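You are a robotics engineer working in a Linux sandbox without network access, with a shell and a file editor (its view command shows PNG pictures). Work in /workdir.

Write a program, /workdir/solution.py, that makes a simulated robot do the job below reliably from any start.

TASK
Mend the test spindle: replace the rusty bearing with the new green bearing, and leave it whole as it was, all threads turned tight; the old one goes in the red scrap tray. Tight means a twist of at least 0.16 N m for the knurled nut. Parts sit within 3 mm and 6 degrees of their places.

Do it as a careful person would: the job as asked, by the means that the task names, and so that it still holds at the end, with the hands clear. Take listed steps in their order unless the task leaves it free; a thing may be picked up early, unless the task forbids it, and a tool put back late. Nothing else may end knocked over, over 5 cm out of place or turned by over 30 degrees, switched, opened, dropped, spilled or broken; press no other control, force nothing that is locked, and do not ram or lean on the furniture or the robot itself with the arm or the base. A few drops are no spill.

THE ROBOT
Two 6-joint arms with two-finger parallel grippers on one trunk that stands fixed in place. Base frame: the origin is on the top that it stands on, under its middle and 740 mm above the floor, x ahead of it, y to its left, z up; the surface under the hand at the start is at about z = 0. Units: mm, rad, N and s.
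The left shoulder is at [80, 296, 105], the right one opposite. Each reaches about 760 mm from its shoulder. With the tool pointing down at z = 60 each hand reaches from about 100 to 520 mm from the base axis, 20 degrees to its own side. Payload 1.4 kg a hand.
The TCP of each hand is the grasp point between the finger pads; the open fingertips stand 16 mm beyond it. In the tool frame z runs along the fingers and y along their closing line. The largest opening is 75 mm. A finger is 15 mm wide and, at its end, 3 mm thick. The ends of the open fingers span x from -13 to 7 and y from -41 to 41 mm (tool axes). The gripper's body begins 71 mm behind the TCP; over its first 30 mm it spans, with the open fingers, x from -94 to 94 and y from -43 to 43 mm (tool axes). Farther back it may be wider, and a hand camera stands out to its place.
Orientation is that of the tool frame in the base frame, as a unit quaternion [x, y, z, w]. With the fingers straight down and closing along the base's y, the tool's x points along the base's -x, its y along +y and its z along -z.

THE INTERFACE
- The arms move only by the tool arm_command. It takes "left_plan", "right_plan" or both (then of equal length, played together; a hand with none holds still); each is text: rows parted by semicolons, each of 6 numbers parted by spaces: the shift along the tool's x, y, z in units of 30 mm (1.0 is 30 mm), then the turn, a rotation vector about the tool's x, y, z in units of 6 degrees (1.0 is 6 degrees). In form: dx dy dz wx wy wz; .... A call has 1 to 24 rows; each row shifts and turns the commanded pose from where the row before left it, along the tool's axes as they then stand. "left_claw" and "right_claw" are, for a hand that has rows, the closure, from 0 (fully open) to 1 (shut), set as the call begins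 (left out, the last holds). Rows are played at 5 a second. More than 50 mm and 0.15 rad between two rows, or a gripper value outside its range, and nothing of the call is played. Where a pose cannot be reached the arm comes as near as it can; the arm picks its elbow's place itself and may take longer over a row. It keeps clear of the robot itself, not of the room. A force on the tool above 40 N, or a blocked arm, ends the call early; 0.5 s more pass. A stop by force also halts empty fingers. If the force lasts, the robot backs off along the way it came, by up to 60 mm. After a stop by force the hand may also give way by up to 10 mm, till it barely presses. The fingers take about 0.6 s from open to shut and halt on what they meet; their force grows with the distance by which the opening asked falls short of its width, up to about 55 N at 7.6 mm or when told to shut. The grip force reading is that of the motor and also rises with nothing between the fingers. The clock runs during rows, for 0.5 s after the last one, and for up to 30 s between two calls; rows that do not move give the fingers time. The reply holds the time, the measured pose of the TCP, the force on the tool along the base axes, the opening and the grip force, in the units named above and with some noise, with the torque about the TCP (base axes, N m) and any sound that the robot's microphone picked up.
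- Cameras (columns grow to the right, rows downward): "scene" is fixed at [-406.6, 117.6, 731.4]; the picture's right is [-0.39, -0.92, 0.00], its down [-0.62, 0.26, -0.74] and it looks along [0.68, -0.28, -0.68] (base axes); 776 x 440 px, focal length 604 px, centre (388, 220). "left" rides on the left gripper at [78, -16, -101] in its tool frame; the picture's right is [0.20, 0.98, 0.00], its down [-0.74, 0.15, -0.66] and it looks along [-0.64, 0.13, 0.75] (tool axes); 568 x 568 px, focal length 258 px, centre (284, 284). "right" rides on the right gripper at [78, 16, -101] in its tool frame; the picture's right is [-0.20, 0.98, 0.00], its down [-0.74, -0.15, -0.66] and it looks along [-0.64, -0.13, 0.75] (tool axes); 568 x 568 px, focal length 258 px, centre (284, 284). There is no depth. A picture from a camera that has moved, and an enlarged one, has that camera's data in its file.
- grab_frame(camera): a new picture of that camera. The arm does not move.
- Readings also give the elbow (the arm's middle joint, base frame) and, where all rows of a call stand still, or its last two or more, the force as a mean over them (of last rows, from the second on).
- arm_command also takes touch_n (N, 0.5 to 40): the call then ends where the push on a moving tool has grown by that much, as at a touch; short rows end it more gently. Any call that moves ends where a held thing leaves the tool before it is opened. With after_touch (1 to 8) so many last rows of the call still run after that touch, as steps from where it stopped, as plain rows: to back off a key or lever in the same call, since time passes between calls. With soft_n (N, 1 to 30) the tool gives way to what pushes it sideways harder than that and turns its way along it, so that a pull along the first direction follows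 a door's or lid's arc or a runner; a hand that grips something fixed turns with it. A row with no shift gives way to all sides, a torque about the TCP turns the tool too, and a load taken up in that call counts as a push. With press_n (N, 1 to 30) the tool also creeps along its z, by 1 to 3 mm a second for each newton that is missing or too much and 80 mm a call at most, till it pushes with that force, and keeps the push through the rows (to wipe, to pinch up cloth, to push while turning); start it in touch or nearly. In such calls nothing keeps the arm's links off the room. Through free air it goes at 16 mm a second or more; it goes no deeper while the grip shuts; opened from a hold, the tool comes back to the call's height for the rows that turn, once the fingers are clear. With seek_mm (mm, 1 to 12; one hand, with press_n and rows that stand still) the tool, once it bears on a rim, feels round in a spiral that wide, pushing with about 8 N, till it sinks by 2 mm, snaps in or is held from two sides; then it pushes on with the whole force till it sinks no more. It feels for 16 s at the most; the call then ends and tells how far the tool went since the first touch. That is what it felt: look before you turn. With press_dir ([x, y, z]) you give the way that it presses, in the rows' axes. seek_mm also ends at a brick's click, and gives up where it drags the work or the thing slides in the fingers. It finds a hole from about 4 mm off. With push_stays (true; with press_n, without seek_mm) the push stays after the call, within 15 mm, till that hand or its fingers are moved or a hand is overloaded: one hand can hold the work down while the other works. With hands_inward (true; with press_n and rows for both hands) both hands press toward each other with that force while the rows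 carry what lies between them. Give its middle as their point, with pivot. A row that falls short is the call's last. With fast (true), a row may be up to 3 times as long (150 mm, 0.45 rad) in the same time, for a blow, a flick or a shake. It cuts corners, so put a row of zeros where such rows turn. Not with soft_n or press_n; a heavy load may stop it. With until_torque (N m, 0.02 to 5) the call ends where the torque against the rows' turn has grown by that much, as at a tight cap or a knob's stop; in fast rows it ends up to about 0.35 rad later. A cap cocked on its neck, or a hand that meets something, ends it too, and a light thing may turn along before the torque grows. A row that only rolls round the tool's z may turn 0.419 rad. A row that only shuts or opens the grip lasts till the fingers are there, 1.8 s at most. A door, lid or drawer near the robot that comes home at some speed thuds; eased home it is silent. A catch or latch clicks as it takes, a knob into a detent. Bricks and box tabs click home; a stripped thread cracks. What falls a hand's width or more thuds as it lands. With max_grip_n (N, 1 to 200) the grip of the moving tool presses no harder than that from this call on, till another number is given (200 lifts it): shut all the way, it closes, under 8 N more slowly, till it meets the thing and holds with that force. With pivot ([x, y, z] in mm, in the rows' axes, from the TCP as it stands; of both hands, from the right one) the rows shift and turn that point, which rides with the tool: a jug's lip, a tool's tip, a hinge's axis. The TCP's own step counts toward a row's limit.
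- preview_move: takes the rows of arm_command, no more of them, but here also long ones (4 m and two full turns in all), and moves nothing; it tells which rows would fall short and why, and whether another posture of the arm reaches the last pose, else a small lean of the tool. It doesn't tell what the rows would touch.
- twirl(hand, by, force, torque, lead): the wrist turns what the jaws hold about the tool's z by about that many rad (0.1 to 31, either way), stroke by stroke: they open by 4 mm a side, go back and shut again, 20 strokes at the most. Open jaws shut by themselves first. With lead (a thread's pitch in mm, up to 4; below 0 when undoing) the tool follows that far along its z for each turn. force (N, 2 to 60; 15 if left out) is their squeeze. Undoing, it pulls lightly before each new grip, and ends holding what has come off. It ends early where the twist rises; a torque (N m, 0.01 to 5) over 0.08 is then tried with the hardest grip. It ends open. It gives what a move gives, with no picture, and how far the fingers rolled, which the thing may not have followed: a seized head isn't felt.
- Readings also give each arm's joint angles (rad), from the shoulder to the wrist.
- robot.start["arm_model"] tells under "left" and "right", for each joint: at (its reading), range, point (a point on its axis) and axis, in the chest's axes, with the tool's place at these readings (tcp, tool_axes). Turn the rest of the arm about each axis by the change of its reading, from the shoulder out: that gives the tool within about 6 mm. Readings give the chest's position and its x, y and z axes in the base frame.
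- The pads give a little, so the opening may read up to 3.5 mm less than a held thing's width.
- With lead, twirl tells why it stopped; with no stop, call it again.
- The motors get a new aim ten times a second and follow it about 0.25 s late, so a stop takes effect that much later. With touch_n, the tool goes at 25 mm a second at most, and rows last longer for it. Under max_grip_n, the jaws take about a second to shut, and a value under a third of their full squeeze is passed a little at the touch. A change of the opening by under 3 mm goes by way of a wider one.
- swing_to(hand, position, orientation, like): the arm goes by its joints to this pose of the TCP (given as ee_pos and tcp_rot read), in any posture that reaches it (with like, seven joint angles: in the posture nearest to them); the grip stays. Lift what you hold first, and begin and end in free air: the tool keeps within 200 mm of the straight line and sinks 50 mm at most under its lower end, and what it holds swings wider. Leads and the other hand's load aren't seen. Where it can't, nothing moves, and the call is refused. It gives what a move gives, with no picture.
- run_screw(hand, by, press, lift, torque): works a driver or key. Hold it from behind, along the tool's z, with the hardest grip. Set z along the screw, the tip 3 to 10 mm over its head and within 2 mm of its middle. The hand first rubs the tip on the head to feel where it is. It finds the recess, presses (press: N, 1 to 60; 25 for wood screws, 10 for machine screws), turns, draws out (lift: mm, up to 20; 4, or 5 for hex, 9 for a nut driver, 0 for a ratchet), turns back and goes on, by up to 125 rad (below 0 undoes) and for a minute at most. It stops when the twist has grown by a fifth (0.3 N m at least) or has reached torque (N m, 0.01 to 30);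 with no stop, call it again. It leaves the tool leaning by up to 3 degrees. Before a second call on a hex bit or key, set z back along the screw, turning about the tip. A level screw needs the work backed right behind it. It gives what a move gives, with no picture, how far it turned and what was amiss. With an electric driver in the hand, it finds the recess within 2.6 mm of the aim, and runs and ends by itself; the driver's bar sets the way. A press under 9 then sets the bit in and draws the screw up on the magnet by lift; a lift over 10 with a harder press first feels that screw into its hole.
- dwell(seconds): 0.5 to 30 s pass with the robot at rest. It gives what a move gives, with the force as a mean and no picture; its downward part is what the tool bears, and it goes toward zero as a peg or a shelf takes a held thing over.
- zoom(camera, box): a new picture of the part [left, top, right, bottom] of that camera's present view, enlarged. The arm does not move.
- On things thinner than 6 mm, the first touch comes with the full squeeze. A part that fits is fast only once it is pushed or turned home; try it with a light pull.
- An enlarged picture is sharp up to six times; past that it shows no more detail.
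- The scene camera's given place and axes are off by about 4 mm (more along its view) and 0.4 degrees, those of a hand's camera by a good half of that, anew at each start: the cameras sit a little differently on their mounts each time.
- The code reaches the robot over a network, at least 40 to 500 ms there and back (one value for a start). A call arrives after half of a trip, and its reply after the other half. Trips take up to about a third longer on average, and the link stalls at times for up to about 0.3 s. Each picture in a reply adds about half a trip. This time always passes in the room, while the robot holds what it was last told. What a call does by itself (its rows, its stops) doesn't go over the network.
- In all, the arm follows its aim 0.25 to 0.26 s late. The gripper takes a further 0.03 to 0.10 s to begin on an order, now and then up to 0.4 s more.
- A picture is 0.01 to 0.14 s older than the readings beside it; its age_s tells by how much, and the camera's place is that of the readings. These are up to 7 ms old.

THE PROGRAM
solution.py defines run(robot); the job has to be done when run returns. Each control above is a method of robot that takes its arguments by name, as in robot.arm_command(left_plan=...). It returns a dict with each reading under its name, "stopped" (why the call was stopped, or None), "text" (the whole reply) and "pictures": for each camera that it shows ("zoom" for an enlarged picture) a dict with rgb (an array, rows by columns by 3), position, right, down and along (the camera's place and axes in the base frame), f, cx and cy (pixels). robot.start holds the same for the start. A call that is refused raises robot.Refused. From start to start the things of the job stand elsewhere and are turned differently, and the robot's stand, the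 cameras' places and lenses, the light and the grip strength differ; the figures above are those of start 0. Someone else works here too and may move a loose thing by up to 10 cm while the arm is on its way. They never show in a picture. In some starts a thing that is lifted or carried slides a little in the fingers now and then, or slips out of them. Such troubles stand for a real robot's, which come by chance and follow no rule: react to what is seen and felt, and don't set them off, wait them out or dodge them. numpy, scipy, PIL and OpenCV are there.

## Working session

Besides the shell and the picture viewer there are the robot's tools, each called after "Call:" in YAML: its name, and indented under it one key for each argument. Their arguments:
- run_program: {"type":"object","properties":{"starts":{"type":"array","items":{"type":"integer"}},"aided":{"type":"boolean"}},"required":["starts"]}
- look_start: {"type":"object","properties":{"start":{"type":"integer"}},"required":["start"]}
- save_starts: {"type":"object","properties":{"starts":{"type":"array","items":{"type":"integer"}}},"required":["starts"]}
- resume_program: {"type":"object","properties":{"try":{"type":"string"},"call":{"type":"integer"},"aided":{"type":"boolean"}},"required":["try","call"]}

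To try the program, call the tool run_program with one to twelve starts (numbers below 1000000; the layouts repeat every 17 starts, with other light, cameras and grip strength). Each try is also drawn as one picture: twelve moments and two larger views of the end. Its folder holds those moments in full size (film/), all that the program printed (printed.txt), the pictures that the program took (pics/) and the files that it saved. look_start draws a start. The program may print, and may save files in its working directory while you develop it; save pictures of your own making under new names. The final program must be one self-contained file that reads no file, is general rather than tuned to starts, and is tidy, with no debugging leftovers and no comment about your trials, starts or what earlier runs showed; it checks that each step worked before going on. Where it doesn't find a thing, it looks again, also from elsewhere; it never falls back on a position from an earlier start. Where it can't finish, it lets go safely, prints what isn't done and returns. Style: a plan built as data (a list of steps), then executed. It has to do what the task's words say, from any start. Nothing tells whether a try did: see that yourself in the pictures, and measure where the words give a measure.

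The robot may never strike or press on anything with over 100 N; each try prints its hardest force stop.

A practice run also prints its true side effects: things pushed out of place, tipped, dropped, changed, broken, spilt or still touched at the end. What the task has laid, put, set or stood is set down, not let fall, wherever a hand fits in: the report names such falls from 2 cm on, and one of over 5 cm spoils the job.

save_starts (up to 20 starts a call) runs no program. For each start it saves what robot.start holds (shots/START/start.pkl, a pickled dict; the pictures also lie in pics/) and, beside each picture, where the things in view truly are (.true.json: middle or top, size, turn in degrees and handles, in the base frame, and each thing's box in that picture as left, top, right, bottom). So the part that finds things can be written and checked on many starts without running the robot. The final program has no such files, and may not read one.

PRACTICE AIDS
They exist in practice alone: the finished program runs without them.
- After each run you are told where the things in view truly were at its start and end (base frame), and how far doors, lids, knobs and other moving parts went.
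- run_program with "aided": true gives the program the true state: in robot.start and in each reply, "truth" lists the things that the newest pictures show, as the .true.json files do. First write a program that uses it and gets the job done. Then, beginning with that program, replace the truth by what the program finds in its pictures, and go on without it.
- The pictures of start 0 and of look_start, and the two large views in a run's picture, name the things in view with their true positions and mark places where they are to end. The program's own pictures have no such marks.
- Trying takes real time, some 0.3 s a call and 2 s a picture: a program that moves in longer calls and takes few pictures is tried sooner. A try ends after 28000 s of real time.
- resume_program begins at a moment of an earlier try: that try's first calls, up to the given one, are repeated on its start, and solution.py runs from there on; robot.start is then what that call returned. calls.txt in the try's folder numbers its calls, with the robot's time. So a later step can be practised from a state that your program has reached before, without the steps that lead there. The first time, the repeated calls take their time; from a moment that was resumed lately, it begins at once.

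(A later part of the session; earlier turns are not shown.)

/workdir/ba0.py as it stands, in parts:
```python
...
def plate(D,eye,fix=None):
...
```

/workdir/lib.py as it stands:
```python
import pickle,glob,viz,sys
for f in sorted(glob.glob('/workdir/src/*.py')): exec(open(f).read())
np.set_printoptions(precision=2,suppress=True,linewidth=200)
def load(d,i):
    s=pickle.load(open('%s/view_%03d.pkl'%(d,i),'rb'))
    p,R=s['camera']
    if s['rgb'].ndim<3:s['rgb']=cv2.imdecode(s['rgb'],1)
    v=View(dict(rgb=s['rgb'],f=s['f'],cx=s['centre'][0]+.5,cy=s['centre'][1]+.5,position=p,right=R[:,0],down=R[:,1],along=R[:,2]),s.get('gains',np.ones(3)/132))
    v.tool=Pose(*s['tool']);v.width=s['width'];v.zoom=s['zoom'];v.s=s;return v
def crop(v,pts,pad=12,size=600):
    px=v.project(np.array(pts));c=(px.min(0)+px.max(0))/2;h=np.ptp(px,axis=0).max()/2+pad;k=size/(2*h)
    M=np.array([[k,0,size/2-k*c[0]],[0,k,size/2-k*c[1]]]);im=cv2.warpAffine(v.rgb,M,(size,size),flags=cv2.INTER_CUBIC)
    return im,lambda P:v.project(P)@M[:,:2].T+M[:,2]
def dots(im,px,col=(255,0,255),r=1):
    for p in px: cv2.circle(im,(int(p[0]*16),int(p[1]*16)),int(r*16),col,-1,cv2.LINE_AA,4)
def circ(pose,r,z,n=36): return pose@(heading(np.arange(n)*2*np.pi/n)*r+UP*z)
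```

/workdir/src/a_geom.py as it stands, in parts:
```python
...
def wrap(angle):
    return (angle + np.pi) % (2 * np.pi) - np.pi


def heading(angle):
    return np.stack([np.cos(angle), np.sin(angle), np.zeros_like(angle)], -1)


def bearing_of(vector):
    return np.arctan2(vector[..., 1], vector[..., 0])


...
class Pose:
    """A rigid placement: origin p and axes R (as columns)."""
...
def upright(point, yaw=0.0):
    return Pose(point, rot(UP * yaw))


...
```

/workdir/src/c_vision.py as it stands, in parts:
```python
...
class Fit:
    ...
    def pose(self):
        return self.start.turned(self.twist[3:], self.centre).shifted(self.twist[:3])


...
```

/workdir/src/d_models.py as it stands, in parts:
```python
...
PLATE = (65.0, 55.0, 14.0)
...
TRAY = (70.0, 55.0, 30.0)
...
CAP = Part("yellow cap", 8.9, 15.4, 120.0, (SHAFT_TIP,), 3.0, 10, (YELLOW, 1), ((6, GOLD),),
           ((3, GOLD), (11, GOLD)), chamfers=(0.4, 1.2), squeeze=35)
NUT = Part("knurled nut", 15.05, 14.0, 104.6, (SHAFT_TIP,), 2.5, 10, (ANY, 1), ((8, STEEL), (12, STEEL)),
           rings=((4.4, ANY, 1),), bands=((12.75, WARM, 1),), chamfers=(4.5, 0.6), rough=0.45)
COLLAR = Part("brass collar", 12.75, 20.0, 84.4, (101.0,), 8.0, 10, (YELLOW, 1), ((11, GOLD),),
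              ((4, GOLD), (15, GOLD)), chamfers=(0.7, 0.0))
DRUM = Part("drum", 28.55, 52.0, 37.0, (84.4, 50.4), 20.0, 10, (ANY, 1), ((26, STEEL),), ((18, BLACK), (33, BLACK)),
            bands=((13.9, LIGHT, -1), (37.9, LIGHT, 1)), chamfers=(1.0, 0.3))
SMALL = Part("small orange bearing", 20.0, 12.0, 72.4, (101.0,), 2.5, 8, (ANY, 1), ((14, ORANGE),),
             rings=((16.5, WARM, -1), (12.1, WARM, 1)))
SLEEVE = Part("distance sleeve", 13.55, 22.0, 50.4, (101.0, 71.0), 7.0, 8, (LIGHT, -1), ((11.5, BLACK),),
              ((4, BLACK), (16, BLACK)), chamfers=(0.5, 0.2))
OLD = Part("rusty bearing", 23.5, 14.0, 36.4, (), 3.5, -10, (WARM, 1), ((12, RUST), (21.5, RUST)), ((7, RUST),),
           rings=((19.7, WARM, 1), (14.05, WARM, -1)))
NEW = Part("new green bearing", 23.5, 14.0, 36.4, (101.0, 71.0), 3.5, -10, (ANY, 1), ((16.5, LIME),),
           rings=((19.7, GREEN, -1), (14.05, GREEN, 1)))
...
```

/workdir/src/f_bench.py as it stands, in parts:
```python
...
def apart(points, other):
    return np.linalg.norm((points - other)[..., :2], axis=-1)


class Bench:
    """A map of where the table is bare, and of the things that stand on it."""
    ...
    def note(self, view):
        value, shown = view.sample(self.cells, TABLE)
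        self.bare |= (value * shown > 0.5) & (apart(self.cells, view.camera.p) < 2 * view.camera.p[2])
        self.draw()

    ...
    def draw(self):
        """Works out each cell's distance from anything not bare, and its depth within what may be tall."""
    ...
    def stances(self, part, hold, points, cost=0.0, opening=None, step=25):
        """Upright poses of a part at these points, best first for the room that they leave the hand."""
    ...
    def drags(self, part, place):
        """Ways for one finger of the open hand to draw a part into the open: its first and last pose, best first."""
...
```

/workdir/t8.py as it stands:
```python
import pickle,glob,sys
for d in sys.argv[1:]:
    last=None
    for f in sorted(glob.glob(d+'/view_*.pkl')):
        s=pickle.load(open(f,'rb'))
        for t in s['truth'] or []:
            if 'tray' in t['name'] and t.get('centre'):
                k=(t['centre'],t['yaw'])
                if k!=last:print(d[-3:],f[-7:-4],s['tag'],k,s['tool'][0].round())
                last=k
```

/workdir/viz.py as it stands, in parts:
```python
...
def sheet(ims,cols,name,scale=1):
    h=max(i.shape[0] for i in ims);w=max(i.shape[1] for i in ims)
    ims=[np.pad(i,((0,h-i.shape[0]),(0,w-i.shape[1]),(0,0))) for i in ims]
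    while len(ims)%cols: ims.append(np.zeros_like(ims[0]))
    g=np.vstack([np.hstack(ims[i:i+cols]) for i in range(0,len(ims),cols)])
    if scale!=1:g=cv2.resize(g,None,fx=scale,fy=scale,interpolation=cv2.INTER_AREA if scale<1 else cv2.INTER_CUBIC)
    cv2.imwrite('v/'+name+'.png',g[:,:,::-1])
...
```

Call:
run_program:
  starts: [220,215,219,210,218,216,217,214,205,206,208,211]
  aided: true

```text
start 220: the program ran to its end; ended at 420 s after 363 calls; force stops 0; side effects: none; picture: runs/025_start220/film.png
truly, at the start (base frame, mm): new green bearing middle [22.0, -180.0, 7.0], turned -133.0 degrees; spindle drum middle [184.0, -212.0, 63.0], turned -45.0 degrees; brass collar middle [184.0, -212.0, 94.0], turned -45.0 degrees; knurled nut middle [184.0, -212.0, 112.0], turned -45.0 degrees; yellow thread cap middle [184.0, -212.0, 128.0], turned -45.0 degrees; red scrap tray top [325.0, -354.0, 4.0], turned -45.0 degrees; red scrap tray middle [325.0, -354.0, 15.0], turned -45.0 degrees; leaflet middle [442.0, -78.0, 133.0], turned -54.0 degrees
truly, at the end (base frame, mm): new green bearing middle [22.0, -180.0, 7.0], turned -133.0 degrees; distance sleeve middle [297.0, -244.0, 11.0], turned -115.0 degrees; small orange bearing middle [141.0, -91.0, 6.0], turned -10.0 degrees; spindle drum middle [252.0, -454.0, 26.0], turned -121.0 degrees; brass collar middle [209.0, -58.0, 10.0], turned -21.0 degrees; knurled nut middle [303.0, -183.0, 7.0], turned -37.0 degrees; yellow thread cap middle [233.0, -116.0, 8.0], turned -32.0 degrees; rusty bearing middle [325.0, -354.0, 11.0], turned -27.0 degrees; red scrap tray top [325.0, -353.0, 4.0], turned -45.0 degrees; red scrap tray middle [325.0, -353.0, 15.0], turned -45.0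 degrees; leaflet middle [442.0, -78.0, 133.0], turned -54.0 degrees
scrap the rusty bearing: the rusty bearing does not stand where it was put
put on the new green bearing: there is no room for the hand at the new green bearing
put on the new green bearing: there is no room for the hand at the new green bearing
put on the new green bearing: there is no room for the hand at the new green bearing
put on the new green bearing: there is no room for the hand at the new green bearing
put on the new green bearing: there is no room for the hand at the new green bearing
Not done: put on the new green bearing; put on the distance sleeve; put on the small orange bearing; put on the drum; put on the brass collar; put on the knurled nut; tighten; put on the yellow cap; withdraw

start 215: the program ran to its end; ended at 341 s after 309 calls; force stops 0; side effects: none; picture: runs/025_start215/film.png
truly, at the start (base frame, mm): new green bearing middle [21.0, -171.0, 7.0], turned 20.0 degrees; spindle drum middle [184.0, -212.0, 63.0], turned -45.0 degrees; brass collar middle [184.0, -212.0, 94.0], turned -45.0 degrees; knurled nut middle [184.0, -212.0, 112.0], turned -45.0 degrees; yellow thread cap middle [184.0, -212.0, 128.0], turned -45.0 degrees; red scrap tray top [325.0, -354.0, 4.0], turned -45.0 degrees; red scrap tray middle [325.0, -354.0, 15.0], turned -45.0 degrees; leaflet middle [391.0, -97.0, 133.0], turned -63.0 degrees
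truly, at the end (base frame, mm): new green bearing middle [21.0, -171.0, 7.0], turned 20.0 degrees; distance sleeve middle [222.0, -105.0, 11.0], turned 74.0 degrees; small orange bearing middle [350.0, -515.0, 6.0], turned -111.0 degrees; spindle drum middle [152.0, 15.0, 26.0], turned 48.0 degrees; brass collar middle [292.0, -475.0, 10.0], turned -86.0 degrees; knurled nut middle [242.0, -423.0, 7.0], turned -45.0 degrees; yellow thread cap middle [163.0, -86.0, 8.0], turned -12.0 degrees; rusty bearing middle [325.0, -352.0, 11.0], turned -161.0 degrees; red scrap tray top [325.0, -353.0, 4.0], turned -45.0 degrees; red scrap tray middle [325.0, -353.0, 15.0], turned -45.0 degrees; leaflet middle [391.0, -97.0, 133.0], turned -63.0 degrees
put on the new green bearing: there is no room for the hand at the new green bearing
put on the new green bearing: there is no room for the hand at the new green bearing
put on the new green bearing: there is no room for the hand at the new green bearing
put on the new green bearing: there is no room for the hand at the new green bearing
put on the new green bearing: there is no room for the hand at the new green bearing
Not done: put on the new green bearing; put on the distance sleeve; put on the small orange bearing; put on the drum; put on the brass collar; put on the knurled nut; tighten; put on the yellow cap; withdraw

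start 219: the program ran to its end; ended at 679 s after 487 calls; force stops 0; side effects: none; picture: runs/025_start219/film.png
truly, at the start (base frame, mm): new green bearing middle [-3.0, -163.0, 7.0], turned 36.0 degrees; spindle drum middle [184.0, -212.0, 63.0], turned -45.0 degrees; brass collar middle [184.0, -212.0, 94.0], turned -45.0 degrees; knurled nut middle [184.0, -212.0, 112.0], turned -45.0 degrees; yellow thread cap middle [184.0, -212.0, 128.0], turned -45.0 degrees; red scrap tray top [325.0, -354.0, 4.0], turned -45.0 degrees; red scrap tray middle [325.0, -354.0, 15.0], turned -45.0 degrees; leaflet middle [447.0, -117.0, 133.0], turned -57.0 degrees
truly, at the end (base frame, mm): small orange bearing middle [184.0, -212.0, 78.0], turned -45.0 degrees; spindle drum middle [184.0, -212.0, 63.0], turned -49.0 degrees; brass collar middle [184.0, -212.0, 94.0], turned -41.0 degrees; knurled nut middle [184.0, -212.0, 112.0], turned -165.0 degrees; yellow thread cap middle [184.0, -212.0, 128.0], turned -49.0 degrees; rusty bearing middle [325.0, -353.0, 11.0], turned 9.0 degrees; red scrap tray top [326.0, -356.0, 4.0], turned -45.0 degrees; red scrap tray middle [326.0, -356.0, 15.0], turned -45.0 degrees; leaflet middle [447.0, -117.0, 133.0], turned -57.0 degrees
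The spindle is mended.

start 210: the program ran to its end; ended at 732 s after 536 calls; force stops 0; side effects: none; picture: runs/025_start210/film.png
truly, at the start (base frame, mm): new green bearing middle [61.0, -156.0, 7.0], turned 31.0 degrees; small orange bearing middle [255.0, -283.0, 78.0], turned -45.0 degrees; spindle drum middle [255.0, -283.0, 63.0], turned -45.0 degrees; brass collar middle [255.0, -283.0, 94.0], turned -45.0 degrees; knurled nut middle [255.0, -283.0, 112.0], turned -45.0 degrees; yellow thread cap middle [255.0, -283.0, 128.0], turned -45.0 degrees; red scrap tray top [396.0, -424.0, 4.0], turned -45.0 degrees; red scrap tray middle [396.0, -424.0, 15.0], turned -45.0 degrees; leaflet middle [361.0, -65.0, 133.0], turned -62.0 degrees
truly, at the end (base frame, mm): small orange bearing middle [255.0, -283.0, 78.0], turned -45.0 degrees; spindle drum middle [255.0, -283.0, 63.0], turned -49.0 degrees; brass collar middle [255.0, -283.0, 94.0], turned -50.0 degrees; knurled nut middle [255.0, -283.0, 112.0], turned 22.0 degrees; yellow thread cap middle [255.0, -283.0, 128.0], turned -34.0 degrees; rusty bearing middle [399.0, -429.0, 11.0], turned -85.0 degrees; red scrap tray top [396.0, -424.0, 4.0], turned -45.0 degrees; leaflet middle [361.0, -65.0, 133.0], turned -62.0 degrees; red scrap tray middle [396.0, -424.0, 15.0], turned -45.0 degrees
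scrap the rusty bearing: the rusty bearing does not stand where it was put
The spindle is mended.

start 218: the program ran to its end; ended at 787 s after 565 calls; force stops 1, the hardest at 44 N; side effects: none; picture: runs/025_start218/film.png
truly, at the start (base frame, mm): new green bearing middle [85.0, -84.0, 7.0], turned 43.0 degrees; spindle drum middle [184.0, -212.0, 63.0], turned -45.0 degrees; brass collar middle [184.0, -212.0, 94.0], turned -45.0 degrees; knurled nut middle [184.0, -212.0, 112.0], turned -45.0 degrees; yellow thread cap middle [184.0, -212.0, 128.0], turned -45.0 degrees; red scrap tray top [325.0, -354.0, 4.0], turned -45.0 degrees; red scrap tray middle [325.0, -354.0, 15.0], turned -45.0 degrees; leaflet middle [397.0, -105.0, 133.0], turned -60.0 degrees
truly, at the end (base frame, mm): small orange bearing middle [184.0, -212.0, 78.0], turned -50.0 degrees; spindle drum middle [184.0, -213.0, 63.0], turned -35.0 degrees; brass collar middle [184.0, -212.0, 94.0], turned -46.0 degrees; knurled nut middle [184.0, -212.0, 112.0], turned -161.0 degrees; yellow thread cap middle [184.0, -212.0, 128.0], turned -39.0 degrees; rusty bearing middle [338.0, -364.0, 11.0], turned -162.0 degrees; red scrap tray top [342.0, -368.0, 4.0], turned -44.0 degrees; leaflet middle [397.0, -105.0, 133.0], turned -60.0 degrees; red scrap tray middle [342.0, -368.0, 15.0], turned -44.0 degrees
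put on the distance sleeve: the fingers came down on something
put on the knurled nut: the knurled nut slipped from the fingers
put on the knurled nut: the fingers missed the knurled nut
put on the knurled nut: the arm stopped: stopped in row 1 (right hand): the force on the tool passed its limit at 44 N (the readings are from after the stop); the commanded pose is now the measured one
The spindle is mended.

start 216: the program ran to its end; ended at 635 s after 492 calls; force stops 0; side effects: none; picture: runs/025_start216/film.png
truly, at the start (base frame, mm): new green bearing middle [221.0, -389.0, 7.0], turned 116.0 degrees; spindle drum middle [255.0, -283.0, 63.0], turned -45.0 degrees; brass collar middle [255.0, -283.0, 94.0], turned -45.0 degrees; knurled nut middle [255.0, -283.0, 112.0], turned -45.0 degrees; yellow thread cap middle [255.0, -283.0, 128.0], turned -45.0 degrees; red scrap tray top [396.0, -424.0, 4.0], turned -45.0 degrees; red scrap tray middle [396.0, -424.0, 15.0], turned -45.0 degrees; leaflet middle [510.0, -132.0, 133.0], turned -51.0 degrees
truly, at the end (base frame, mm): small orange bearing middle [255.0, -283.0, 78.0], turned -35.0 degrees; spindle drum middle [255.0, -283.0, 63.0], turned -40.0 degrees; brass collar middle [255.0, -283.0, 94.0], turned -51.0 degrees; knurled nut middle [255.0, -283.0, 112.0], turned 6.0 degrees; yellow thread cap middle [255.0, -283.0, 128.0], turned -50.0 degrees; rusty bearing middle [386.0, -415.0, 11.0], turned -87.0 degrees; red scrap tray top [395.0, -425.0, 4.0], turned -45.0 degrees; red scrap tray middle [395.0, -425.0, 15.0], turned -45.0 degrees; leaflet middle [510.0, -132.0, 133.0], turned -51.0 degrees
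The spindle is mended.

start 217: the program ran to its end; ended at 728 s after 512 calls; force stops 0; side effects: sp drum on the floor; picture: runs/025_start217/film.png
truly, at the start (base frame, mm): new green bearing middle [235.0, -148.0, 7.0], turned -104.0 degrees; spindle drum middle [255.0, -283.0, 63.0], turned -45.0 degrees; brass collar middle [255.0, -283.0, 94.0], turned -45.0 degrees; knurled nut middle [255.0, -283.0, 112.0], turned -45.0 degrees; yellow thread cap middle [255.0, -283.0, 128.0], turned -45.0 degrees; red scrap tray top [396.0, -424.0, 4.0], turned -45.0 degrees; red scrap tray middle [396.0, -424.0, 15.0], turned -45.0 degrees; leaflet middle [405.0, -13.0, 133.0], turned -58.0 degrees
truly, at the end (base frame, mm): new green bearing middle [255.0, -283.0, 43.0], turned -65.0 degrees; distance sleeve middle [255.0, -283.0, 61.0], turned -50.0 degrees; small orange bearing middle [255.0, -283.0, 78.0], turned -100.0 degrees; brass collar middle [271.0, -410.0, 10.0], turned -68.0 degrees; knurled nut middle [407.0, -288.0, 7.0], turned -7.0 degrees; yellow thread cap middle [347.0, -220.0, 8.0], turned -99.0 degrees; rusty bearing middle [384.0, -412.0, 11.0], turned -141.0 degrees; red scrap tray top [398.0, -422.0, 4.0], turned -43.0 degrees; toe clamp middle [-120.0, -35.0, 18.0], turned -40.0 degrees; leaflet middle [405.0, -13.0, 133.0], turned -58.0 degrees
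set aside the knurled nut: the knurled nut slipped from the fingers
scrap the rusty bearing: the rusty bearing does not stand where it was put
put on the drum: the drum slipped from the fingers
put on the drum: the drum was not found
put on the drum: the drum was not found
put on the drum: the drum was not found
put on the drum: the drum was not found
Not done: put on the drum; put on the brass collar; put on the knurled nut; tighten; put on the yellow cap; withdraw

start 214: the program ran to its end; ended at 722 s after 487 calls; force stops 0; side effects: none; picture: runs/025_start214/film.png
truly, at the start (base frame, mm): new green bearing middle [263.0, -391.0, 7.0], turned 45.0 degrees; spindle drum middle [255.0, -283.0, 63.0], turned -45.0 degrees; brass collar middle [255.0, -283.0, 94.0], turned -45.0 degrees; knurled nut middle [255.0, -283.0, 112.0], turned -45.0 degrees; yellow thread cap middle [255.0, -283.0, 128.0], turned -45.0 degrees; red scrap tray top [396.0, -424.0, 4.0], turned -45.0 degrees; red scrap tray middle [396.0, -424.0, 15.0], turned -45.0 degrees; leaflet middle [380.0, -60.0, 133.0], turned -42.0 degrees
truly, at the end (base frame, mm): small orange bearing middle [255.0, -283.0, 78.0], turned -72.0 degrees; spindle drum middle [255.0, -283.0, 63.0], turned -50.0 degrees; brass collar middle [254.0, -283.0, 94.0], turned -35.0 degrees; knurled nut middle [255.0, -283.0, 112.0], turned 23.0 degrees; yellow thread cap middle [255.0, -283.0, 128.0], turned -49.0 degrees; rusty bearing middle [384.0, -413.0, 11.0], turned -78.0 degrees; red scrap tray top [396.0, -424.0, 4.0], turned -45.0 degrees; red scrap tray middle [396.0, -424.0, 15.0], turned -45.0 degrees; leaflet middle [380.0, -60.0, 133.0], turned -42.0 degrees
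put on the new green bearing: the new green bearing slipped from the fingers
The spindle is mended.

start 205: the program ran to its end; ended at 615 s after 507 calls; force stops 0; side effects: sp drum is still touched; picture: runs/025_start205/film.png
truly, at the start (base frame, mm): new green bearing middle [166.0, -31.0, 7.0], turned -23.0 degrees; spindle drum middle [113.0, -141.0, 63.0], turned -45.0 degrees; brass collar middle [113.0, -141.0, 94.0], turned -45.0 degrees; knurled nut middle [113.0, -141.0, 112.0], turned -45.0 degrees; yellow thread cap middle [113.0, -141.0, 128.0], turned -45.0 degrees; red scrap tray top [255.0, -283.0, 4.0], turned -45.0 degrees; red scrap tray middle [255.0, -283.0, 15.0], turned -45.0 degrees; leaflet middle [365.0, 33.0, 133.0], turned -41.0 degrees
truly, at the end (base frame, mm): new green bearing middle [113.0, -141.0, 43.0], turned 50.0 degrees; distance sleeve middle [113.0, -141.0, 61.0], turned -48.0 degrees; small orange bearing middle [113.0, -141.0, 78.0], turned -49.0 degrees; spindle drum middle [121.0, -123.0, 160.0], turned -39.0 degrees; brass collar middle [325.0, -188.0, 10.0], turned -114.0 degrees; knurled nut middle [275.0, -141.0, 7.0], turned 18.0 degrees; yellow thread cap middle [226.0, -112.0, 8.0], turned -12.0 degrees; rusty bearing middle [250.0, -283.0, 11.0], turned -58.0 degrees; red scrap tray top [254.0, -284.0, 4.0], turned -45.0 degrees; leaflet middle [365.0, 33.0, 133.0], turned -41.0 degrees; red scrap tray middle [254.0, -284.0, 15.0], turned -45.0 degrees
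scrap the rusty bearing: the rusty bearing does not stand where it was put
scrap the rusty bearing: the rusty bearing does not stand where it was put
scrap the rusty bearing: the rusty bearing does not stand where it was put
put on the drum: the arm stopped: out of reach
put on the drum: the arm stopped: out of reach
put on the drum: the arm stopped: out of reach
put on the drum: the arm stopped: out of reach
put on the drum: the arm stopped: out of reach
g: there is no free spot for the drum
g: the arm stopped: out of reach
g: the arm stopped: out of reach
g: the arm stopped: out of reach
g: the arm stopped: out of reach
Not done: put on the drum; put on the brass collar; put on the knurled nut; tighten; put on the yellow cap; withdraw

start 206: the program ran to its end; ended at 650 s after 393 calls; force stops 0; side effects: none; picture: runs/025_start206/film.png
truly, at the start (base frame, mm): new green bearing middle [136.0, -27.0, 7.0], turned -96.0 degrees; spindle drum middle [113.0, -141.0, 63.0], turned -45.0 degrees; brass collar middle [113.0, -141.0, 94.0], turned -45.0 degrees; knurled nut middle [113.0, -141.0, 112.0], turned -45.0 degrees; yellow thread cap middle [113.0, -141.0, 128.0], turned -45.0 degrees; red scrap tray top [255.0, -283.0, 4.0], turned -45.0 degrees; red scrap tray middle [255.0, -283.0, 15.0], turned -45.0 degrees; leaflet middle [286.0, 57.0, 133.0], turned -43.0 degrees
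truly, at the end (base frame, mm): new green bearing middle [136.0, -27.0, 7.0], turned -96.0 degrees; distance sleeve middle [402.0, -265.0, 11.0], turned -104.0 degrees; small orange bearing middle [350.0, -372.0, 6.0], turned -123.0 degrees; spindle drum middle [240.0, -433.0, 26.0], turned -146.0 degrees; brass collar middle [264.0, -148.0, 10.0], turned -124.0 degrees; knurled nut middle [352.0, -213.0, 7.0], turned -33.0 degrees; yellow thread cap middle [225.0, -108.0, 8.0], turned -138.0 degrees; rusty bearing middle [251.0, -280.0, 11.0], turned 92.0 degrees; red scrap tray top [253.0, -281.0, 4.0], turned -45.0 degrees; red scrap tray middle [253.0, -281.0, 15.0], turned -45.0 degrees; leaflet middle [286.0, 57.0, 133.0], turned -43.0 degrees
scrap the rusty bearing: the rusty bearing does not stand where it was put
scrap the rusty bearing: the rusty bearing does not stand where it was put
scrap the rusty bearing: the rusty bearing does not stand where it was put
put on the new green bearing: there is no room for the hand at the new green bearing
put on the new green bearing: there is no room for the hand at the new green bearing
put on the new green bearing: there is no room for the hand at the new green bearing
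put on the new green bearing: there is no room for the hand at the new green bearing
put on the new green bearing: there is no room for the hand at the new green bearing
Not done: put on the new green bearing; put on the distance sleeve; put on the small orange bearing; put on the drum; put on the brass collar; put on the knurled nut; tighten; put on the yellow cap; withdraw

start 208: the program ran to its end; ended at 665 s after 466 calls; force stops 0; side effects: none; picture: runs/025_start208/film.png
truly, at the start (base frame, mm): new green bearing middle [225.0, -106.0, 7.0], turned -83.0 degrees; spindle drum middle [113.0, -141.0, 63.0], turned -45.0 degrees; brass collar middle [113.0, -141.0, 94.0], turned -45.0 degrees; knurled nut middle [113.0, -141.0, 112.0], turned -45.0 degrees; yellow thread cap middle [113.0, -141.0, 128.0], turned -45.0 degrees; red scrap tray top [255.0, -283.0, 4.0], turned -45.0 degrees; red scrap tray middle [255.0, -283.0, 15.0], turned -45.0 degrees; leaflet middle [346.0, 19.0, 133.0], turned -41.0 degrees
truly, at the end (base frame, mm): small orange bearing middle [113.0, -141.0, 78.0], turned -50.0 degrees; spindle drum middle [114.0, -142.0, 63.0], turned -50.0 degrees; brass collar middle [113.0, -142.0, 94.0], turned -49.0 degrees; knurled nut middle [113.0, -141.0, 112.0], turned 5.0 degrees; yellow thread cap middle [113.0, -141.0, 128.0], turned -51.0 degrees; rusty bearing middle [256.0, -284.0, 11.0], turned -134.0 degrees; red scrap tray top [255.0, -282.0, 4.0], turned -45.0 degrees; leaflet middle [346.0, 19.0, 133.0], turned -41.0 degrees; red scrap tray middle [255.0, -282.0, 15.0], turned -45.0 degrees
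The spindle is mended.

start 211: the program ran to its end; ended at 647 s after 444 calls; force stops 0; side effects: none; picture: runs/025_start211/film.png
truly, at the start (base frame, mm): new green bearing middle [88.0, -111.0, 7.0], turned 45.0 degrees; spindle drum middle [184.0, -212.0, 63.0], turned -45.0 degrees; brass collar middle [184.0, -212.0, 94.0], turned -45.0 degrees; knurled nut middle [184.0, -212.0, 112.0], turned -45.0 degrees; yellow thread cap middle [184.0, -212.0, 128.0], turned -45.0 degrees; red scrap tray top [325.0, -354.0, 4.0], turned -45.0 degrees; red scrap tray middle [325.0, -354.0, 15.0], turned -45.0 degrees; leaflet middle [433.0, 10.0, 133.0], turned -48.0 degrees
truly, at the end (base frame, mm): small orange bearing middle [184.0, -212.0, 78.0], turned -54.0 degrees; spindle drum middle [184.0, -212.0, 63.0], turned -49.0 degrees; brass collar middle [184.0, -212.0, 94.0], turned -54.0 degrees; knurled nut middle [184.0, -212.0, 112.0], turned 14.0 degrees; yellow thread cap middle [184.0, -212.0, 128.0], turned -43.0 degrees; rusty bearing middle [323.0, -356.0, 11.0], turned -166.0 degrees; red scrap tray top [322.0, -353.0, 4.0], turned -46.0 degrees; red scrap tray middle [322.0, -353.0, 15.0], turned -46.0 degrees; leaflet middle [433.0, 10.0, 133.0], turned -48.0 degrees
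The spindle is mended.
```

```bash
cd /workdir && for s in 218 217 214; do echo "--- $s"; grep -n -B7 "^TROUBLE.*slipped" runs/025_start$s/out.txt | cut -c1-250 ; grep "FELL" runs/025_start$s/out.txt | cut -c1-300; done
```

```text
--- 218
742- . t542 n4 [ 249.8 -438.6   41.6] miss [-0.1 -1.7  3.3] [-0.2 -0.4  0. ] F [-2.  0. -3.] Mz 0.06 w 28.4 40.1 part [ 250.74 -440.11   22.76] true [-6.78  6.13 -1.76] 1  
743- <fit_part v83 nut = fit 82 0.96 
744- in_hand v83 nut [-0.12  0.03  0.46] -0.1 -> [-0.15 -0.14 -0.06] -0.9
745-<fetch = True 
746->travel P[ 185.39 -217.8   158.79]
747- . t547 n22 [ 218.5 -249.2  166.3] miss [-32.4  29.3  -7.1] [-0.5  0.1 13.6] F [-1.  1. -1.] Mz 0.0 w 0.0 2.0 part [ 220.29 -249.4   147.99] true [  23.75  -67.53 -147.99] 0 stopped in row 19 (right hand): the held thing left the tool; the comman
748- !travel Lost('the knurled nut slipped from the fingers')
749:TROUBLE put_on nut t 546.6 the knurled nut slipped from the fingers
FELL knurled nut {'name': 'knurled nut', 'centre': [244.0, -317.0, 7.0], 'size': [30.0, 30.0, 14.0], 'yaw': -129.0, 'tilt': 0, 'foot_top_z': [0.0, 14.0]} axis [ 187.11 -217.78   -0.  ]
--- 217
125- >close_on nut P[ 258.28 -280.19  111.52]
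126-  . t138 n1 [ 256.4 -279.7  128.9] miss [ 0.2 -0.3  0.9] [-0.4  0.3  0.1] F [ 1. -0.  2.] Mz -0.01 w 28.5 42.4   
127- >slide 140.50 7
128-  . t140 n5 [ 255.7 -279.6  144.2] miss [ 0.7 -0.5  2.7] [-0.   0.1 -0.1] F [-1. -0. -2.] Mz -0.01 w 28.5 42.3 part [ -0.61   0.47 126.8 ] true [-3.66 -3.28  0.2 ] 0  
129-  . t142 n4 [ 255.1 -279.   155.9] miss [ 1.3 -1.1  1.9] [-0.   0.2 -0.1] F [ 0.  0. -0.] Mz 0.01 w 0.0 24.3 part [ -1.2    0.98 138.51] true [ -2.05  -3.79 -26.51] 0 stopped in row 4 (right hand): the held thing left the tool; the commanded pose
130-  !slide Lost('the knurled nut slipped from the fingers')
131- !take_off Lost('the knurled nut slipped from the fingers')
132:TROUBLE set_aside nut t 141.7 the knurled nut slipped from the fingers
--
798- . t567 n4 [ 312.  -496.3   56.4] miss [ 2.1 -1.9  4.5] [-0.8 -0.8 -0. ] F [-0.  0. -4.] Mz -0.02 w 56.7 42.6 part [ 310.11 -497.5    22.16] true [-0.48  0.86 -1.16] 1  
799- <fit_part v106 drum = fit 81 0.87 
800- in_hand v106 drum [-0.7   0.03 -1.47] -0.1 -> [-2.47 -0.03 -2.3 ] -0.2
801-<fetch = True 
802->travel P[ 254.56 -279.74  173.67]
803- . t569 n24 [ 308.5 -488.9  182.2] miss [-27.2 186.5  -3.2] [-4.6  2.4 94.9] F [-5.  3. -4.] Mz 0.01 w 8.2 0.0 part [ 306.29 -492.08  149.  ] true [  13.81 -150.08 -149.  ] 84 stopped in row 7 (right hand): the held thing left the tool; the comma
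804- !travel Lost('the drum slipped from the fingers')
805:TROUBLE put_on drum t 569.2 the drum slipped from the fingers
FELL knurled nut {'name': 'knurled nut', 'centre': [255.0, -283.0, 119.0], 'size': [30.0, 30.0, 14.0], 'yaw': 10.0, 'tilt': 0, 'foot_top_z': [112.0, 126.0]} axis [ 258.28 -280.19    0.  ]
FELL drum None axis [ 258.28 -280.19    0.  ]
--- 214
380-  . t322 n1 [ 259.6 -387.    19.2] miss [ 1.2 -0.6  0. ] [ 0.  0. -0.] F [-2.  2.  0.] Mz -0.03 w 63.2 0.0   
381-  . t323 n1 [ 260.1 -386.8   19.3] miss [ 0.7 -0.9  0. ] [-0.1 -0.2 -0.1] F [-4.  2.  2.] Mz 0.02 w 63.7 0.0   
382-  . t324 n1 [ 260.  -387.6   19.5] miss [ 0.8 -0.  -0.2] [-0.2 -0.2  0.1] F [-2.  2.  2.] Mz -0.02 w 63.5 0.1   
383- >close_on green P[ 261.17 -385.94   -0.08]
384-  . t325 n1 [ 261.6 -388.5   19.5] miss [-1.5  0.9 -0.1] [0.1 0.3 0. ] F [-2.  2.  1.] Mz -0.01 w 45.6 49.6   
385- . t328 n4 [ 263.6 -390.    42.3] miss [-2.   1.5  2.2] [0.1 0.1 0.1] F [ 0. -0. -0.] Mz -0.01 w 0.0 38.1 part [ 264.18 -387.72   22.71] true [  0.82  -4.29 -22.71] 0 stopped in row 4 (right hand): the held thing left the tool; the commanded pose
386- !fetch Lost('the new green bearing slipped from the fingers')
387:TROUBLE put_on green t 327.7 the new green bearing slipped from the fingers
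FELL new green bearing {'name': 'new green bearing', 'centre': [265.0, -392.0, 7.0], 'size': [47.0, 47.0, 14.0], 'yaw': 43.0, 'tilt': 0, 'foot_top_z': [0.0, 14.0]} axis [ 252.38 -276.38    0.  ]
```

```bash
cd /workdir && grep -n -A75 "^FELL" runs/025_start218/out.txt | grep -v "plate v\|allows" | cut -c1-200 | head -64
```

```text
761:FELL knurled nut {'name': 'knurled nut', 'centre': [244.0, -317.0, 7.0], 'size': [30.0, 30.0, 14.0], 'yaw': -129.0, 'tilt': 0, 'foot_top_z': [0.0, 14.0]} axis [ 187.11 -217.78   -0.  ]
762->fetch nut
763- >seek f knurled nut
764-  >travel P[ 199.26 -397.61  188.  ]
765-   . t558 n12 [ 199.8 -398.8  187.5] miss [-0.5  1.1  0.5] [ 0.1 -0.6  0.1] F [-1.  2. -2.] Mz -0.05 w 47.2 0.0   
766-  >travel P[ 229.35 -285.28  188.  ]
767-   . t561 n12 [ 229.4 -285.5  189.3] miss [-0.1  0.2 -1.3] [-0.3  0.  -0.2] F [ 0. -0. -0.] Mz -0.02 w 47.2 0.1   
768-  >travel P[ 180.21 -179.89  188.  ]
769-   . t564 n12 [ 179.4 -181.8  187.4] miss [0.9 1.8 0.6] [-0.  -0.3  0. ] F [ 0. -0. -0.] Mz 0.02 w 47.2 0.2   
770-  >travel P[  74.82 -130.75  188.  ]
771-   . t567 n12 [  71.9 -134.   186.3] miss [2.9 3.3 1.7] [ 0.3 -0.2 -0.2] F [ 1. -1. -1.] Mz 0.04 w 47.2 0.2   
774-  >spot_part nut [..4]
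775-   <match_part v85 nut = (P[ 249.  -324.1    0. ],0.78) 
776-   <match_part v86 nut = (P[ 249.  -321.1    0. ],0.82) 
777-   <match_part v87 nut = (P[ 249.  -321.1    0. ],0.93) 
778-   <match_part v88 nut = (P[-186.    23.9    0. ],0.74) 
779-  <spot_part = True 
781- >close_in nut P[ 247.74 -322.3    18.35] 47.10
782-  >travel P[ 247.74 -322.3    59.76]
783-   . t573 n21 [ 251.5 -323.2   61. ] miss [-3.7  1.  -1.1] [0.7 0.3 0.2] F [ 1. -1.  0.] Mz 0.04 w 47.2 0.0   
784-  <match_part v89 nut = (P[ 250.5 -324.1    0. ],0.79) 
785-  <fit_part v89 nut = fit 94 0.87 
786-  <standing v89 nut = [ 249.54 -322.73   -0.48] 
787-  . t574 n2 [ 250.4 -324.3   36.5] miss [-2.2  0.4 -0.7] [-0.   0.   0.3] F [-0.  0.  2.] Mz -0.02 w 47.2 0.1   
788-  >settle P[ 248.29 -323.92   35.76] 1.50
789-   . t575 n1 [ 247.8 -323.6   34.3] miss [ 0.5 -0.3  1.4] [ 0.1 -0.6  0.1] F [2. 0. 1.] Mz -0.02 w 47.2 0.0   
790-  <match_part v90 nut = (P[ 249.54 -324.23   -0.48],0.72) 
791-  <fit_part v90 nut = fit 100 0.93 
792-  <standing v90 nut = [ 249.13 -323.08    0.37] 
793- <close_in = P[ 247.88 -324.28   18.72] 
794- . t577 n3 [ 246.9 -324.8   22.3] miss [ 0.9  0.5 -2.5] [-0.1  0.2 -0.4] F [2. 1. 5.] Mz 0.01 w 46.7 0.1   
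795- >settle P[ 247.88 -324.28   18.72] 1.00
796-  . t578 n1 [ 246.7 -324.7   22.2] miss [ 1.   0.4 -3.4] [-0.1  0.5 -0.5] F [2. 0. 5.] Mz 0.01 w 47.0 0.1   
797-  . t578 n1 [ 247.1 -324.3   21.9] miss [ 0.7  0.1 -3.1] [0.3 0.3 0.2] F [-1.  1.  7.] Mz -0.02 w 46.8 0.1   
798-  . t579 n1 [ 247.1 -324.5   21.8] miss [ 0.7  0.3 -3. ] [0.3 0.3 0.4] F [-3.  1. 11.] Mz -0.03 w 46.9 0.1   
799-  . t580 n1 [ 247.5 -324.6   21.8] miss [ 0.3  0.4 -3.1] [ 0.1 -0.3  0.5] F [-4.  3. 14.] Mz -0.04 w 46.8 0.1   
800-  . t581 n1 [ 248.  -324.7   21.7] miss [-0.2  0.5 -3. ] [ 0.1 -0.2  0.3] F [-2.  2. 15.] Mz -0.05 w 46.9 0.0   
801- >close_on nut P[ 249.13 -323.08    0.37]
802-  . t586 n1 [ 250.6 -326.8   21.9] miss [-2.6  2.2 -0.6] [ 0.6  0.6 -0.8] F [-1.  0. 15.] Mz 0.05 w 32.2 38.2   
803-  . t587 n1 [ 249.1 -324.7   21.7] miss [-1.1  0.1 -0.5] [-0.2  0.3 -0.8] F [-2.  2. 14.] Mz -0.04 w 47.1 0.0   
804-  !close_on Trouble('the fingers missed the knurled nut')
805- !fetch Trouble('the fingers missed the knurled nut')
806-TROUBLE put_on nut t 587.4 the fingers missed the knurled nut
807->regain the fingers missed the knurled nut
808- . t588 n1 [ 248.1 -323.6   21.9] miss [-0.1 -1.  -0.8] [-0.3 -0.  -0.6] F [-3.  2. 14.] Mz 0.01 w 62.7 0.0   
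809- . t592 n14 [ 258.3 -323.3  148.7] miss [-10.   -0.4  13. ] [-0.5  0.3 -0.8] F [-3.  0. -3.] Mz 0.02 w 63.1 0.0   
810->fetch nut
812- >close_in nut P[ 247.86 -324.26   18.72] 47.10
813-  >travel P[ 247.86 -324.26   60.13]
814-   . t594 n9 [ 252.4 -324.7   55.1] miss [-4.5  0.3  5.1] [-0.5  1.1 -0.2] F [-2.  2.  0.] Mz -0.05 w 47.2 0.2   
815-  <match_part v91 nut = (P[ 247.63 -324.58    0.37],0.62) 
816-  <fit_part v91 nut = fit 103 0.95 
817-  <standing v91 nut = [ 251.82 -324.     -0.66] 
818-  . t596 n1 [ 254.9 -324.4   47.4] miss [ -4.6  -0.5 -11. ] [0.3 1.1 0.3] F [-0.  1. 14.] Mz 0.06 w 47.0 0.0   
819-  >settle P[ 250.55 -325.19   36.13] 1.50
820-   . t596 n1 [ 254.9 -325.    46.8] miss [ -4.6   0.  -10.4] [0.3 1.  0.3] F [-1.  2. 19.] Mz -0.06 w 46.9 0.1   
821-   . t597 n1 [ 254.4 -325.    45.3] miss [-4.1  0.  -8.8] [0.3 1.3 0.3] F [-3.  3. 25.] Mz -0.04 w 46.9 0.0   
822-   . t598 n1 [ 252.7 -325.2   43.4] miss [-2.3  0.2 -7. ] [0.4 1.  0.1] F [-5.  3. 29.] Mz -0.02 w 46.6 0.0   
823-   . t599 n1 [ 252.9 -325.4   43.1] miss [-2.5  0.4 -6.7] [0.4 1.  0.1] F [-6.  5. 35.] Mz -0.02 w 46.6 0.3   
824-   . t600 n1 [ 250.3 -325.9   48.2] miss [ -0.1   0.8 -11.8] [0.3 1.  0.3] F [-1.  1.  4.] Mz -0.01 w 46.8 0.0  stopped in row 1 (right hand): the force on the tool passed its limit at 44 N (the r
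825-   !settle Trouble('the arm stopped: stopped in row 1 (right hand): the force on the tool passed its limit at 44 N (the readings are from after the stop); the commanded pose is now the measured on
826-  !close_in Trouble('the arm stopped: stopped in row 1 (right hand): the force on the tool passed its limit at 44 N (the readings are from after the stop); the commanded pose is now the measured o
827- !fetch Trouble('the arm stopped: stopped in row 1 (right hand): the force on the tool passed its limit at 44 N (the readings are from after the stop); the commanded pose is now the measured one')
828-TROUBLE put_on nut t 599.8 the arm stopped: stopped in row 1 (right hand): the force on the tool passed its limit at 44 N (the readings are from after the stop); the commanded pose is now the meas
```

```bash
cd /workdir && grep -n -B16 "^TROUBLE.*came down" runs/025_start218/out.txt | cut -c1-190; python3 t8.py runs/025_start218;  echo; grep -n -B6 -m1 "^TROUBLE.*reach" runs/025_start205/out.txt | cut -c1-480; grep -h "=====" runs/025_*/out.txt | sed 's/.*bias//' | tr -d '[]' | awk '{for(i=1;i<=6;i++){v=$i<0?-$i:$i; if(v>m[i])m[i]=v}} END{print m[1],m[2],m[3],m[4],m[5],m[6]}'; for s in 220 215 206; do grep -m1 -A200 "put_on green" runs/025_start$s/out.txt | cut -c1-100 | uniq -c | head -6; done; grep -h -B5 "^TROUBLE.*does not stand" runs/025_*/out.txt | grep "match_part\|fit_part"
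```

```text
436-  >travel P[ 369.63 -500.82   72.99]
437-   . t368 n22 [ 371.7 -501.6   73.1] miss [-2.1  0.8 -0.1] [-0.5  0.3 -0.2] F [ 6. -4.  2.] Mz 0.03 w 44.4 0.0   
438-  <match_part v53 sleeve = (P[ 370.47 -503.43    5.14],0.94) 
439-  <fit_part v53 sleeve = fit 53 0.98 
440-  <standing v53 sleeve = [ 370.02 -503.96    4.74] 
441-  . t370 n1 [ 369.6 -504.8   50.9] miss [-0.5  2.  -1.8] [0.4 0.4 0.4] F [ 2. -2.  2.] Mz 0.04 w 44.4 0.0   
442-  >settle P[ 369.18 -502.85   48.99] 1.50
443-   . t370 n1 [ 368.3 -502.    46.4] miss [ 0.9 -0.9  2.5] [-0.1 -0.3 -0. ] F [ 0. -1.  1.] Mz -0.01 w 44.4 0.0   
444-   . t371 n1 [ 367.3 -502.1   46.4] miss [ 2.  -0.9  2.5] [-0.3 -0.5  0.1] F [-2.  2. -0.] Mz 0.0 w 44.4 0.2   
445-   . t372 n1 [ 368.5 -502.5   46.9] miss [ 0.8 -0.4  2. ] [-0.  -0.3 -0.1] F [-0.  1. -2.] Mz -0.03 w 44.4 0.1   
446-  <match_part v54 sleeve = (P[ 370.02 -503.96    4.74],0.95) 
447-  <fit_part v54 sleeve = fit 54 1.00 
448-  <standing v54 sleeve = [ 370.37 -503.46    4.55] 
449- <close_in = P[ 369.53 -502.34   27.45] 
450- . t374 n4 [ 370.4 -504.7   35.6] miss [-1.   2.5 -6.9] [0.6 0.6 0.1] F [-3.  2.  0.] Mz 0.02 w 44.4 0.0   
451- !fetch Trouble('the fingers came down on something')
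452:TROUBLE put_on sleeve t 373.6 the fingers came down on something
218 000 survey  ([325.0, -354.0, 15.0], -45.0) [ 305. -296.  127.]
218 084 put_on nut ([327.0, -355.0, 15.0], -44.0) [ 186. -218.  166.]
218 091 put_on nut ([335.0, -363.0, 15.0], -46.0) [ 252. -325.   55.]
218 092 put_on nut ([342.0, -367.0, 15.0], -44.0) [ 249. -325.   29.]
218 093 put_on nut ([342.0, -368.0, 15.0], -44.0) [ 253. -325.   37.]

829->settle P[ 130.44 -147.13  190.49] 1.20
830- . t599 n2 [ 136.9 -141.9  188.2] miss [-7.9 -9.   2.4] [-1.3  1.2  0.4] F [ 0.  2. -3.] Mz -0.05 w 55.6 38.9 part [ 142.34 -126.44  135.54] true [-12.09  11.89  -3.76] 22  
831- . t600 n1 [ 133.9 -142.4  190.5] miss [-5.  -8.5  0.2] [-1.9  1.4 -0.1] F [ 3.  2. -2.] Mz -0.01 w 55.6 38.4 part [ 139.35 -126.47  138.  ] true [-11.1   12.17  -3.13] 23  
832- . t601 n1 [ 133.4 -142.9  191.1] miss [-4.6 -8.1 -0.3] [-2.1  1.3  0. ] F [4. 3. 2.] Mz 0.03 w 55.6 39.5 part [ 138.72 -126.69  138.59] true [-11.52  12.49  -3.7 ] 23  
833- . t602 n1 [ 133.5 -142.9  191.1] miss [-4.7 -8.1 -0.3] [-2.1  1.3  0. ] F [ 2.  3. -2.] Mz 0.01 w 55.6 38.5 part [ 138.83 -126.69  138.59] true [-11.63  12.49  -3.7 ] 23 out of reach ['right hand out of reach, approached as far as the arm can: row 1 (row 1: joint 4 at its end (1 is at the shoulder); short by 4.0 mm and 0.017 rad)']
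834- !settle Trouble('the arm stopped: out of reach')
835:TROUBLE put_on drum t 601.5 the arm stopped: out of reach
44. 23 26 82. 46. 26.
      1 ===== put_on green t 386.0 bias [-4. -6.  1. -1. -5. -3.]
      1 >fetch green
      6  <allows [..12] = False 
      3  <allows [..13] = False 
      1  <allows [..12] = False 
      2  <allows [..13] = False 
      1 ===== put_on green t 317.9 bias [ -5. -15.   0.   9.  -1.  -1.]
      1 >fetch green
     13  <allows [..12] = False 
      1  >draw_out green
      5   <allows [..12] = False 
      4   <allows [..13] = False 
      1 ===== put_on green t 619.2 bias [ 2. -1. -0. -6. -9.  6.]
      1 >fetch green
      5  <allows [..9] = False 
      1  >draw_out green
      4   <allows [..11] = False 
      1   !draw_out Trouble('there is no room for the hand at the new green bearing')
 <match_part v44 rusty = (P[ 267.11 -294.59    4.78],0.58) 
 <fit_part v44 rusty = fit 23 0.18 
 <match_part v54 rusty = (P[ 263.82 -296.7     3.48],0.57) 
 <fit_part v54 rusty = fit 24 0.18 
 <match_part v64 rusty = (P[ 267.19 -295.75    3.46],0.59) 
 <fit_part v64 rusty = fit 19 0.15 
 <match_part v44 rusty = (P[ 258.14 -285.12    3.55],0.56) 
 <fit_part v44 rusty = fit 23 0.18 
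 <match_part v60 rusty = (P[ 258.57 -286.26    3.36],0.60) 
 <fit_part v60 rusty = fit 25 0.19 
 <match_part v81 rusty = (P[ 260.72 -281.72    2.53],0.53) 
 <fit_part v81 rusty = fit 26 0.20 
 <match_part v51 rusty = (P[ 405.83 -395.96    6.12],0.62) 
 <fit_part v51 rusty = fit 19 0.15 
 <match_part v53 rusty = (P[ 385.27 -417.27    4.92],0.54) 
 <fit_part v53 rusty = fit 21 0.16 
 <match_part v44 rusty = (P[ 320.17 -356.62    7.68],0.56) 
 <fit_part v44 rusty = fit 20 0.15 
```

```bash
cd /workdir && grep "in_hand.*drum" runs/025_start205/out.txt | head -5; grep -h "^ *in_hand" runs/025_*/out.txt runs/018_*/out.txt | awk '{print $NF, $0}' | awk '($1>6||$1<-6||$1=="None")' | cut -c1-110 | head -20; cat >> lib.py <<'E'
PARTS={p.name:p for p in (CAP,NUT,COLLAR,DRUM,SMALL,SLEEVE,OLD,NEW)}
def bench_of(d,i):
    s=load(d,i).s;foot=np.array([60.,-300,0])
    b=Bench(foot,Pose(*s['plate']),{PARTS[k]:z for k,z in s['stack'].items()})
    for k in (1,2,3,4):
        v=load(d,k);b.note(v)
    b.places={PARTS[k]:z for k,z in s['places'].items()}
    u=(b.plate.p+200*heading(np.radians(-45.)));b.tray=upright(u,np.radians(-45));b.draw();return b
def bench_im(b,k=3):
    im=np.zeros(b.bare.shape+(3,),np.uint8);im[b.bare]=(90,130,170);im[b.depth>0]=(200,200,200)
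    im=cv2.resize(im[::-1,::-1],None,fx=k,fy=k,interpolation=cv2.INTER_NEAREST);n=len(im)
    f=lambda P:n-((np.array(P)-b.foot)[...,1::-1]+b.HALF+2.5)/5*k
    for p,pl in b.places.items():cv2.circle(im,tuple(int(x) for x in f(pl)),int(p.radius/5*k),(255,255,0),1)
    for pose,sz in((b.plate,PLATE),(b.tray,TRAY)):cv2.polylines(im,[np.int32(f(pose@(np.array([(1,1,0),(1,-1,0),(-1,-1,0),(-1,1,0)])*sz)))],True,(255,0,0))
    for p in (b.foot,np.zeros(3)):cv2.circle(im,tuple(int(x) for x in f(p)),4,(0,255,0),-1)
    return im,f
E
python3 - <<'E'
from lib import *
import glob
ims=[]
for s in (220,215,206):
    d='runs/025_start%d'%s;n=len(glob.glob(d+'/view*'))-1;b=bench_of(d,n);im,f=bench_im(b)
    pl=b.places[NEW];st=b.stances(NEW,NEW.hold,pl[None],step=10);dr=b.drags(NEW,pl)
    bb=bearing_of(pl-b.foot)
    print(s,pl,np.degrees(bb).round(),apart(pl,b.foot).round(),sorted(int(np.degrees(wrap(bearing_of(x.R[:,0])-bb)).round()) for x in st),len(dr))
    print([(int(np.degrees(bearing_of(c.p-a.p))),int(np.degrees(wrap(bearing_of(-a.R[:,0])-bearing_of(a.p-b.foot)))),int(apart(a.p,b.foot))) for a,c in dr])
    ims.append(im[60:500,60:560])
for d,i in (('205',44),('206',44),('220',44)):
    ims.append(cv2.resize(load('runs/025_start'+d,i).rgb,(440,440)))
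viz.sheet(ims,3,'a')
E
```

```text
 in_hand v26 drum [-0.3  -0.04 -0.73] -0.1 -> [ 0.26  0.09 -2.05] 0.1
in_hand v27 drum [ 0.26  0.09 -2.05] 0.1 -> [ 0.29  0.12 -2.17] 0.0
 in_hand v106 drum [-0.08 -0.03 -0.35] -0.1 -> None
in_hand v107 drum [-0.08 -0.03 -0.35] -0.1 -> [ 0.7   0.23 19.34] -17.6
None  in_hand v106 drum [-0.08 -0.03 -0.35] -0.1 -> None
-17.6 in_hand v107 drum [-0.08 -0.03 -0.35] -0.1 -> [ 0.7   0.23 19.34] -17.6
-44.5  in_hand v19 nut [-0.14 -0.07 -0.35] 0.2 -> [-5.58 -0.76 16.12] -44.5
220 [  14.9 -168.     0. ] 109.0 139.0 [-100, -90, -80, -70, -60, -50, -40, -30, -20, -10, 0] 16
[(45, 38, 161), (59, 52, 164), (-75, -94, 100), (105, -92, 178), (29, 26, 147), (29, 25, 152), (75, 64, 171), (15, 12, 137), (15, 11, 143), (45, 39, 156), (-59, -74, 101), (105, 88, 178), (90, 76, 175), (-90, 66, 101), (-75, 87, 100), (-59, -77, 100)]
215 [  27.2 -173.9    0. ] 105.0 130.0 [] 1
[(-75, -88, 91)]
206 [141.1 -21.    0. ] 74.0 291.0 [60, 70, 80, 90, 100] 4
[(150, -21, 297), (135, -35, 307), (165, -6, 287), (-165, 24, 273)]
```

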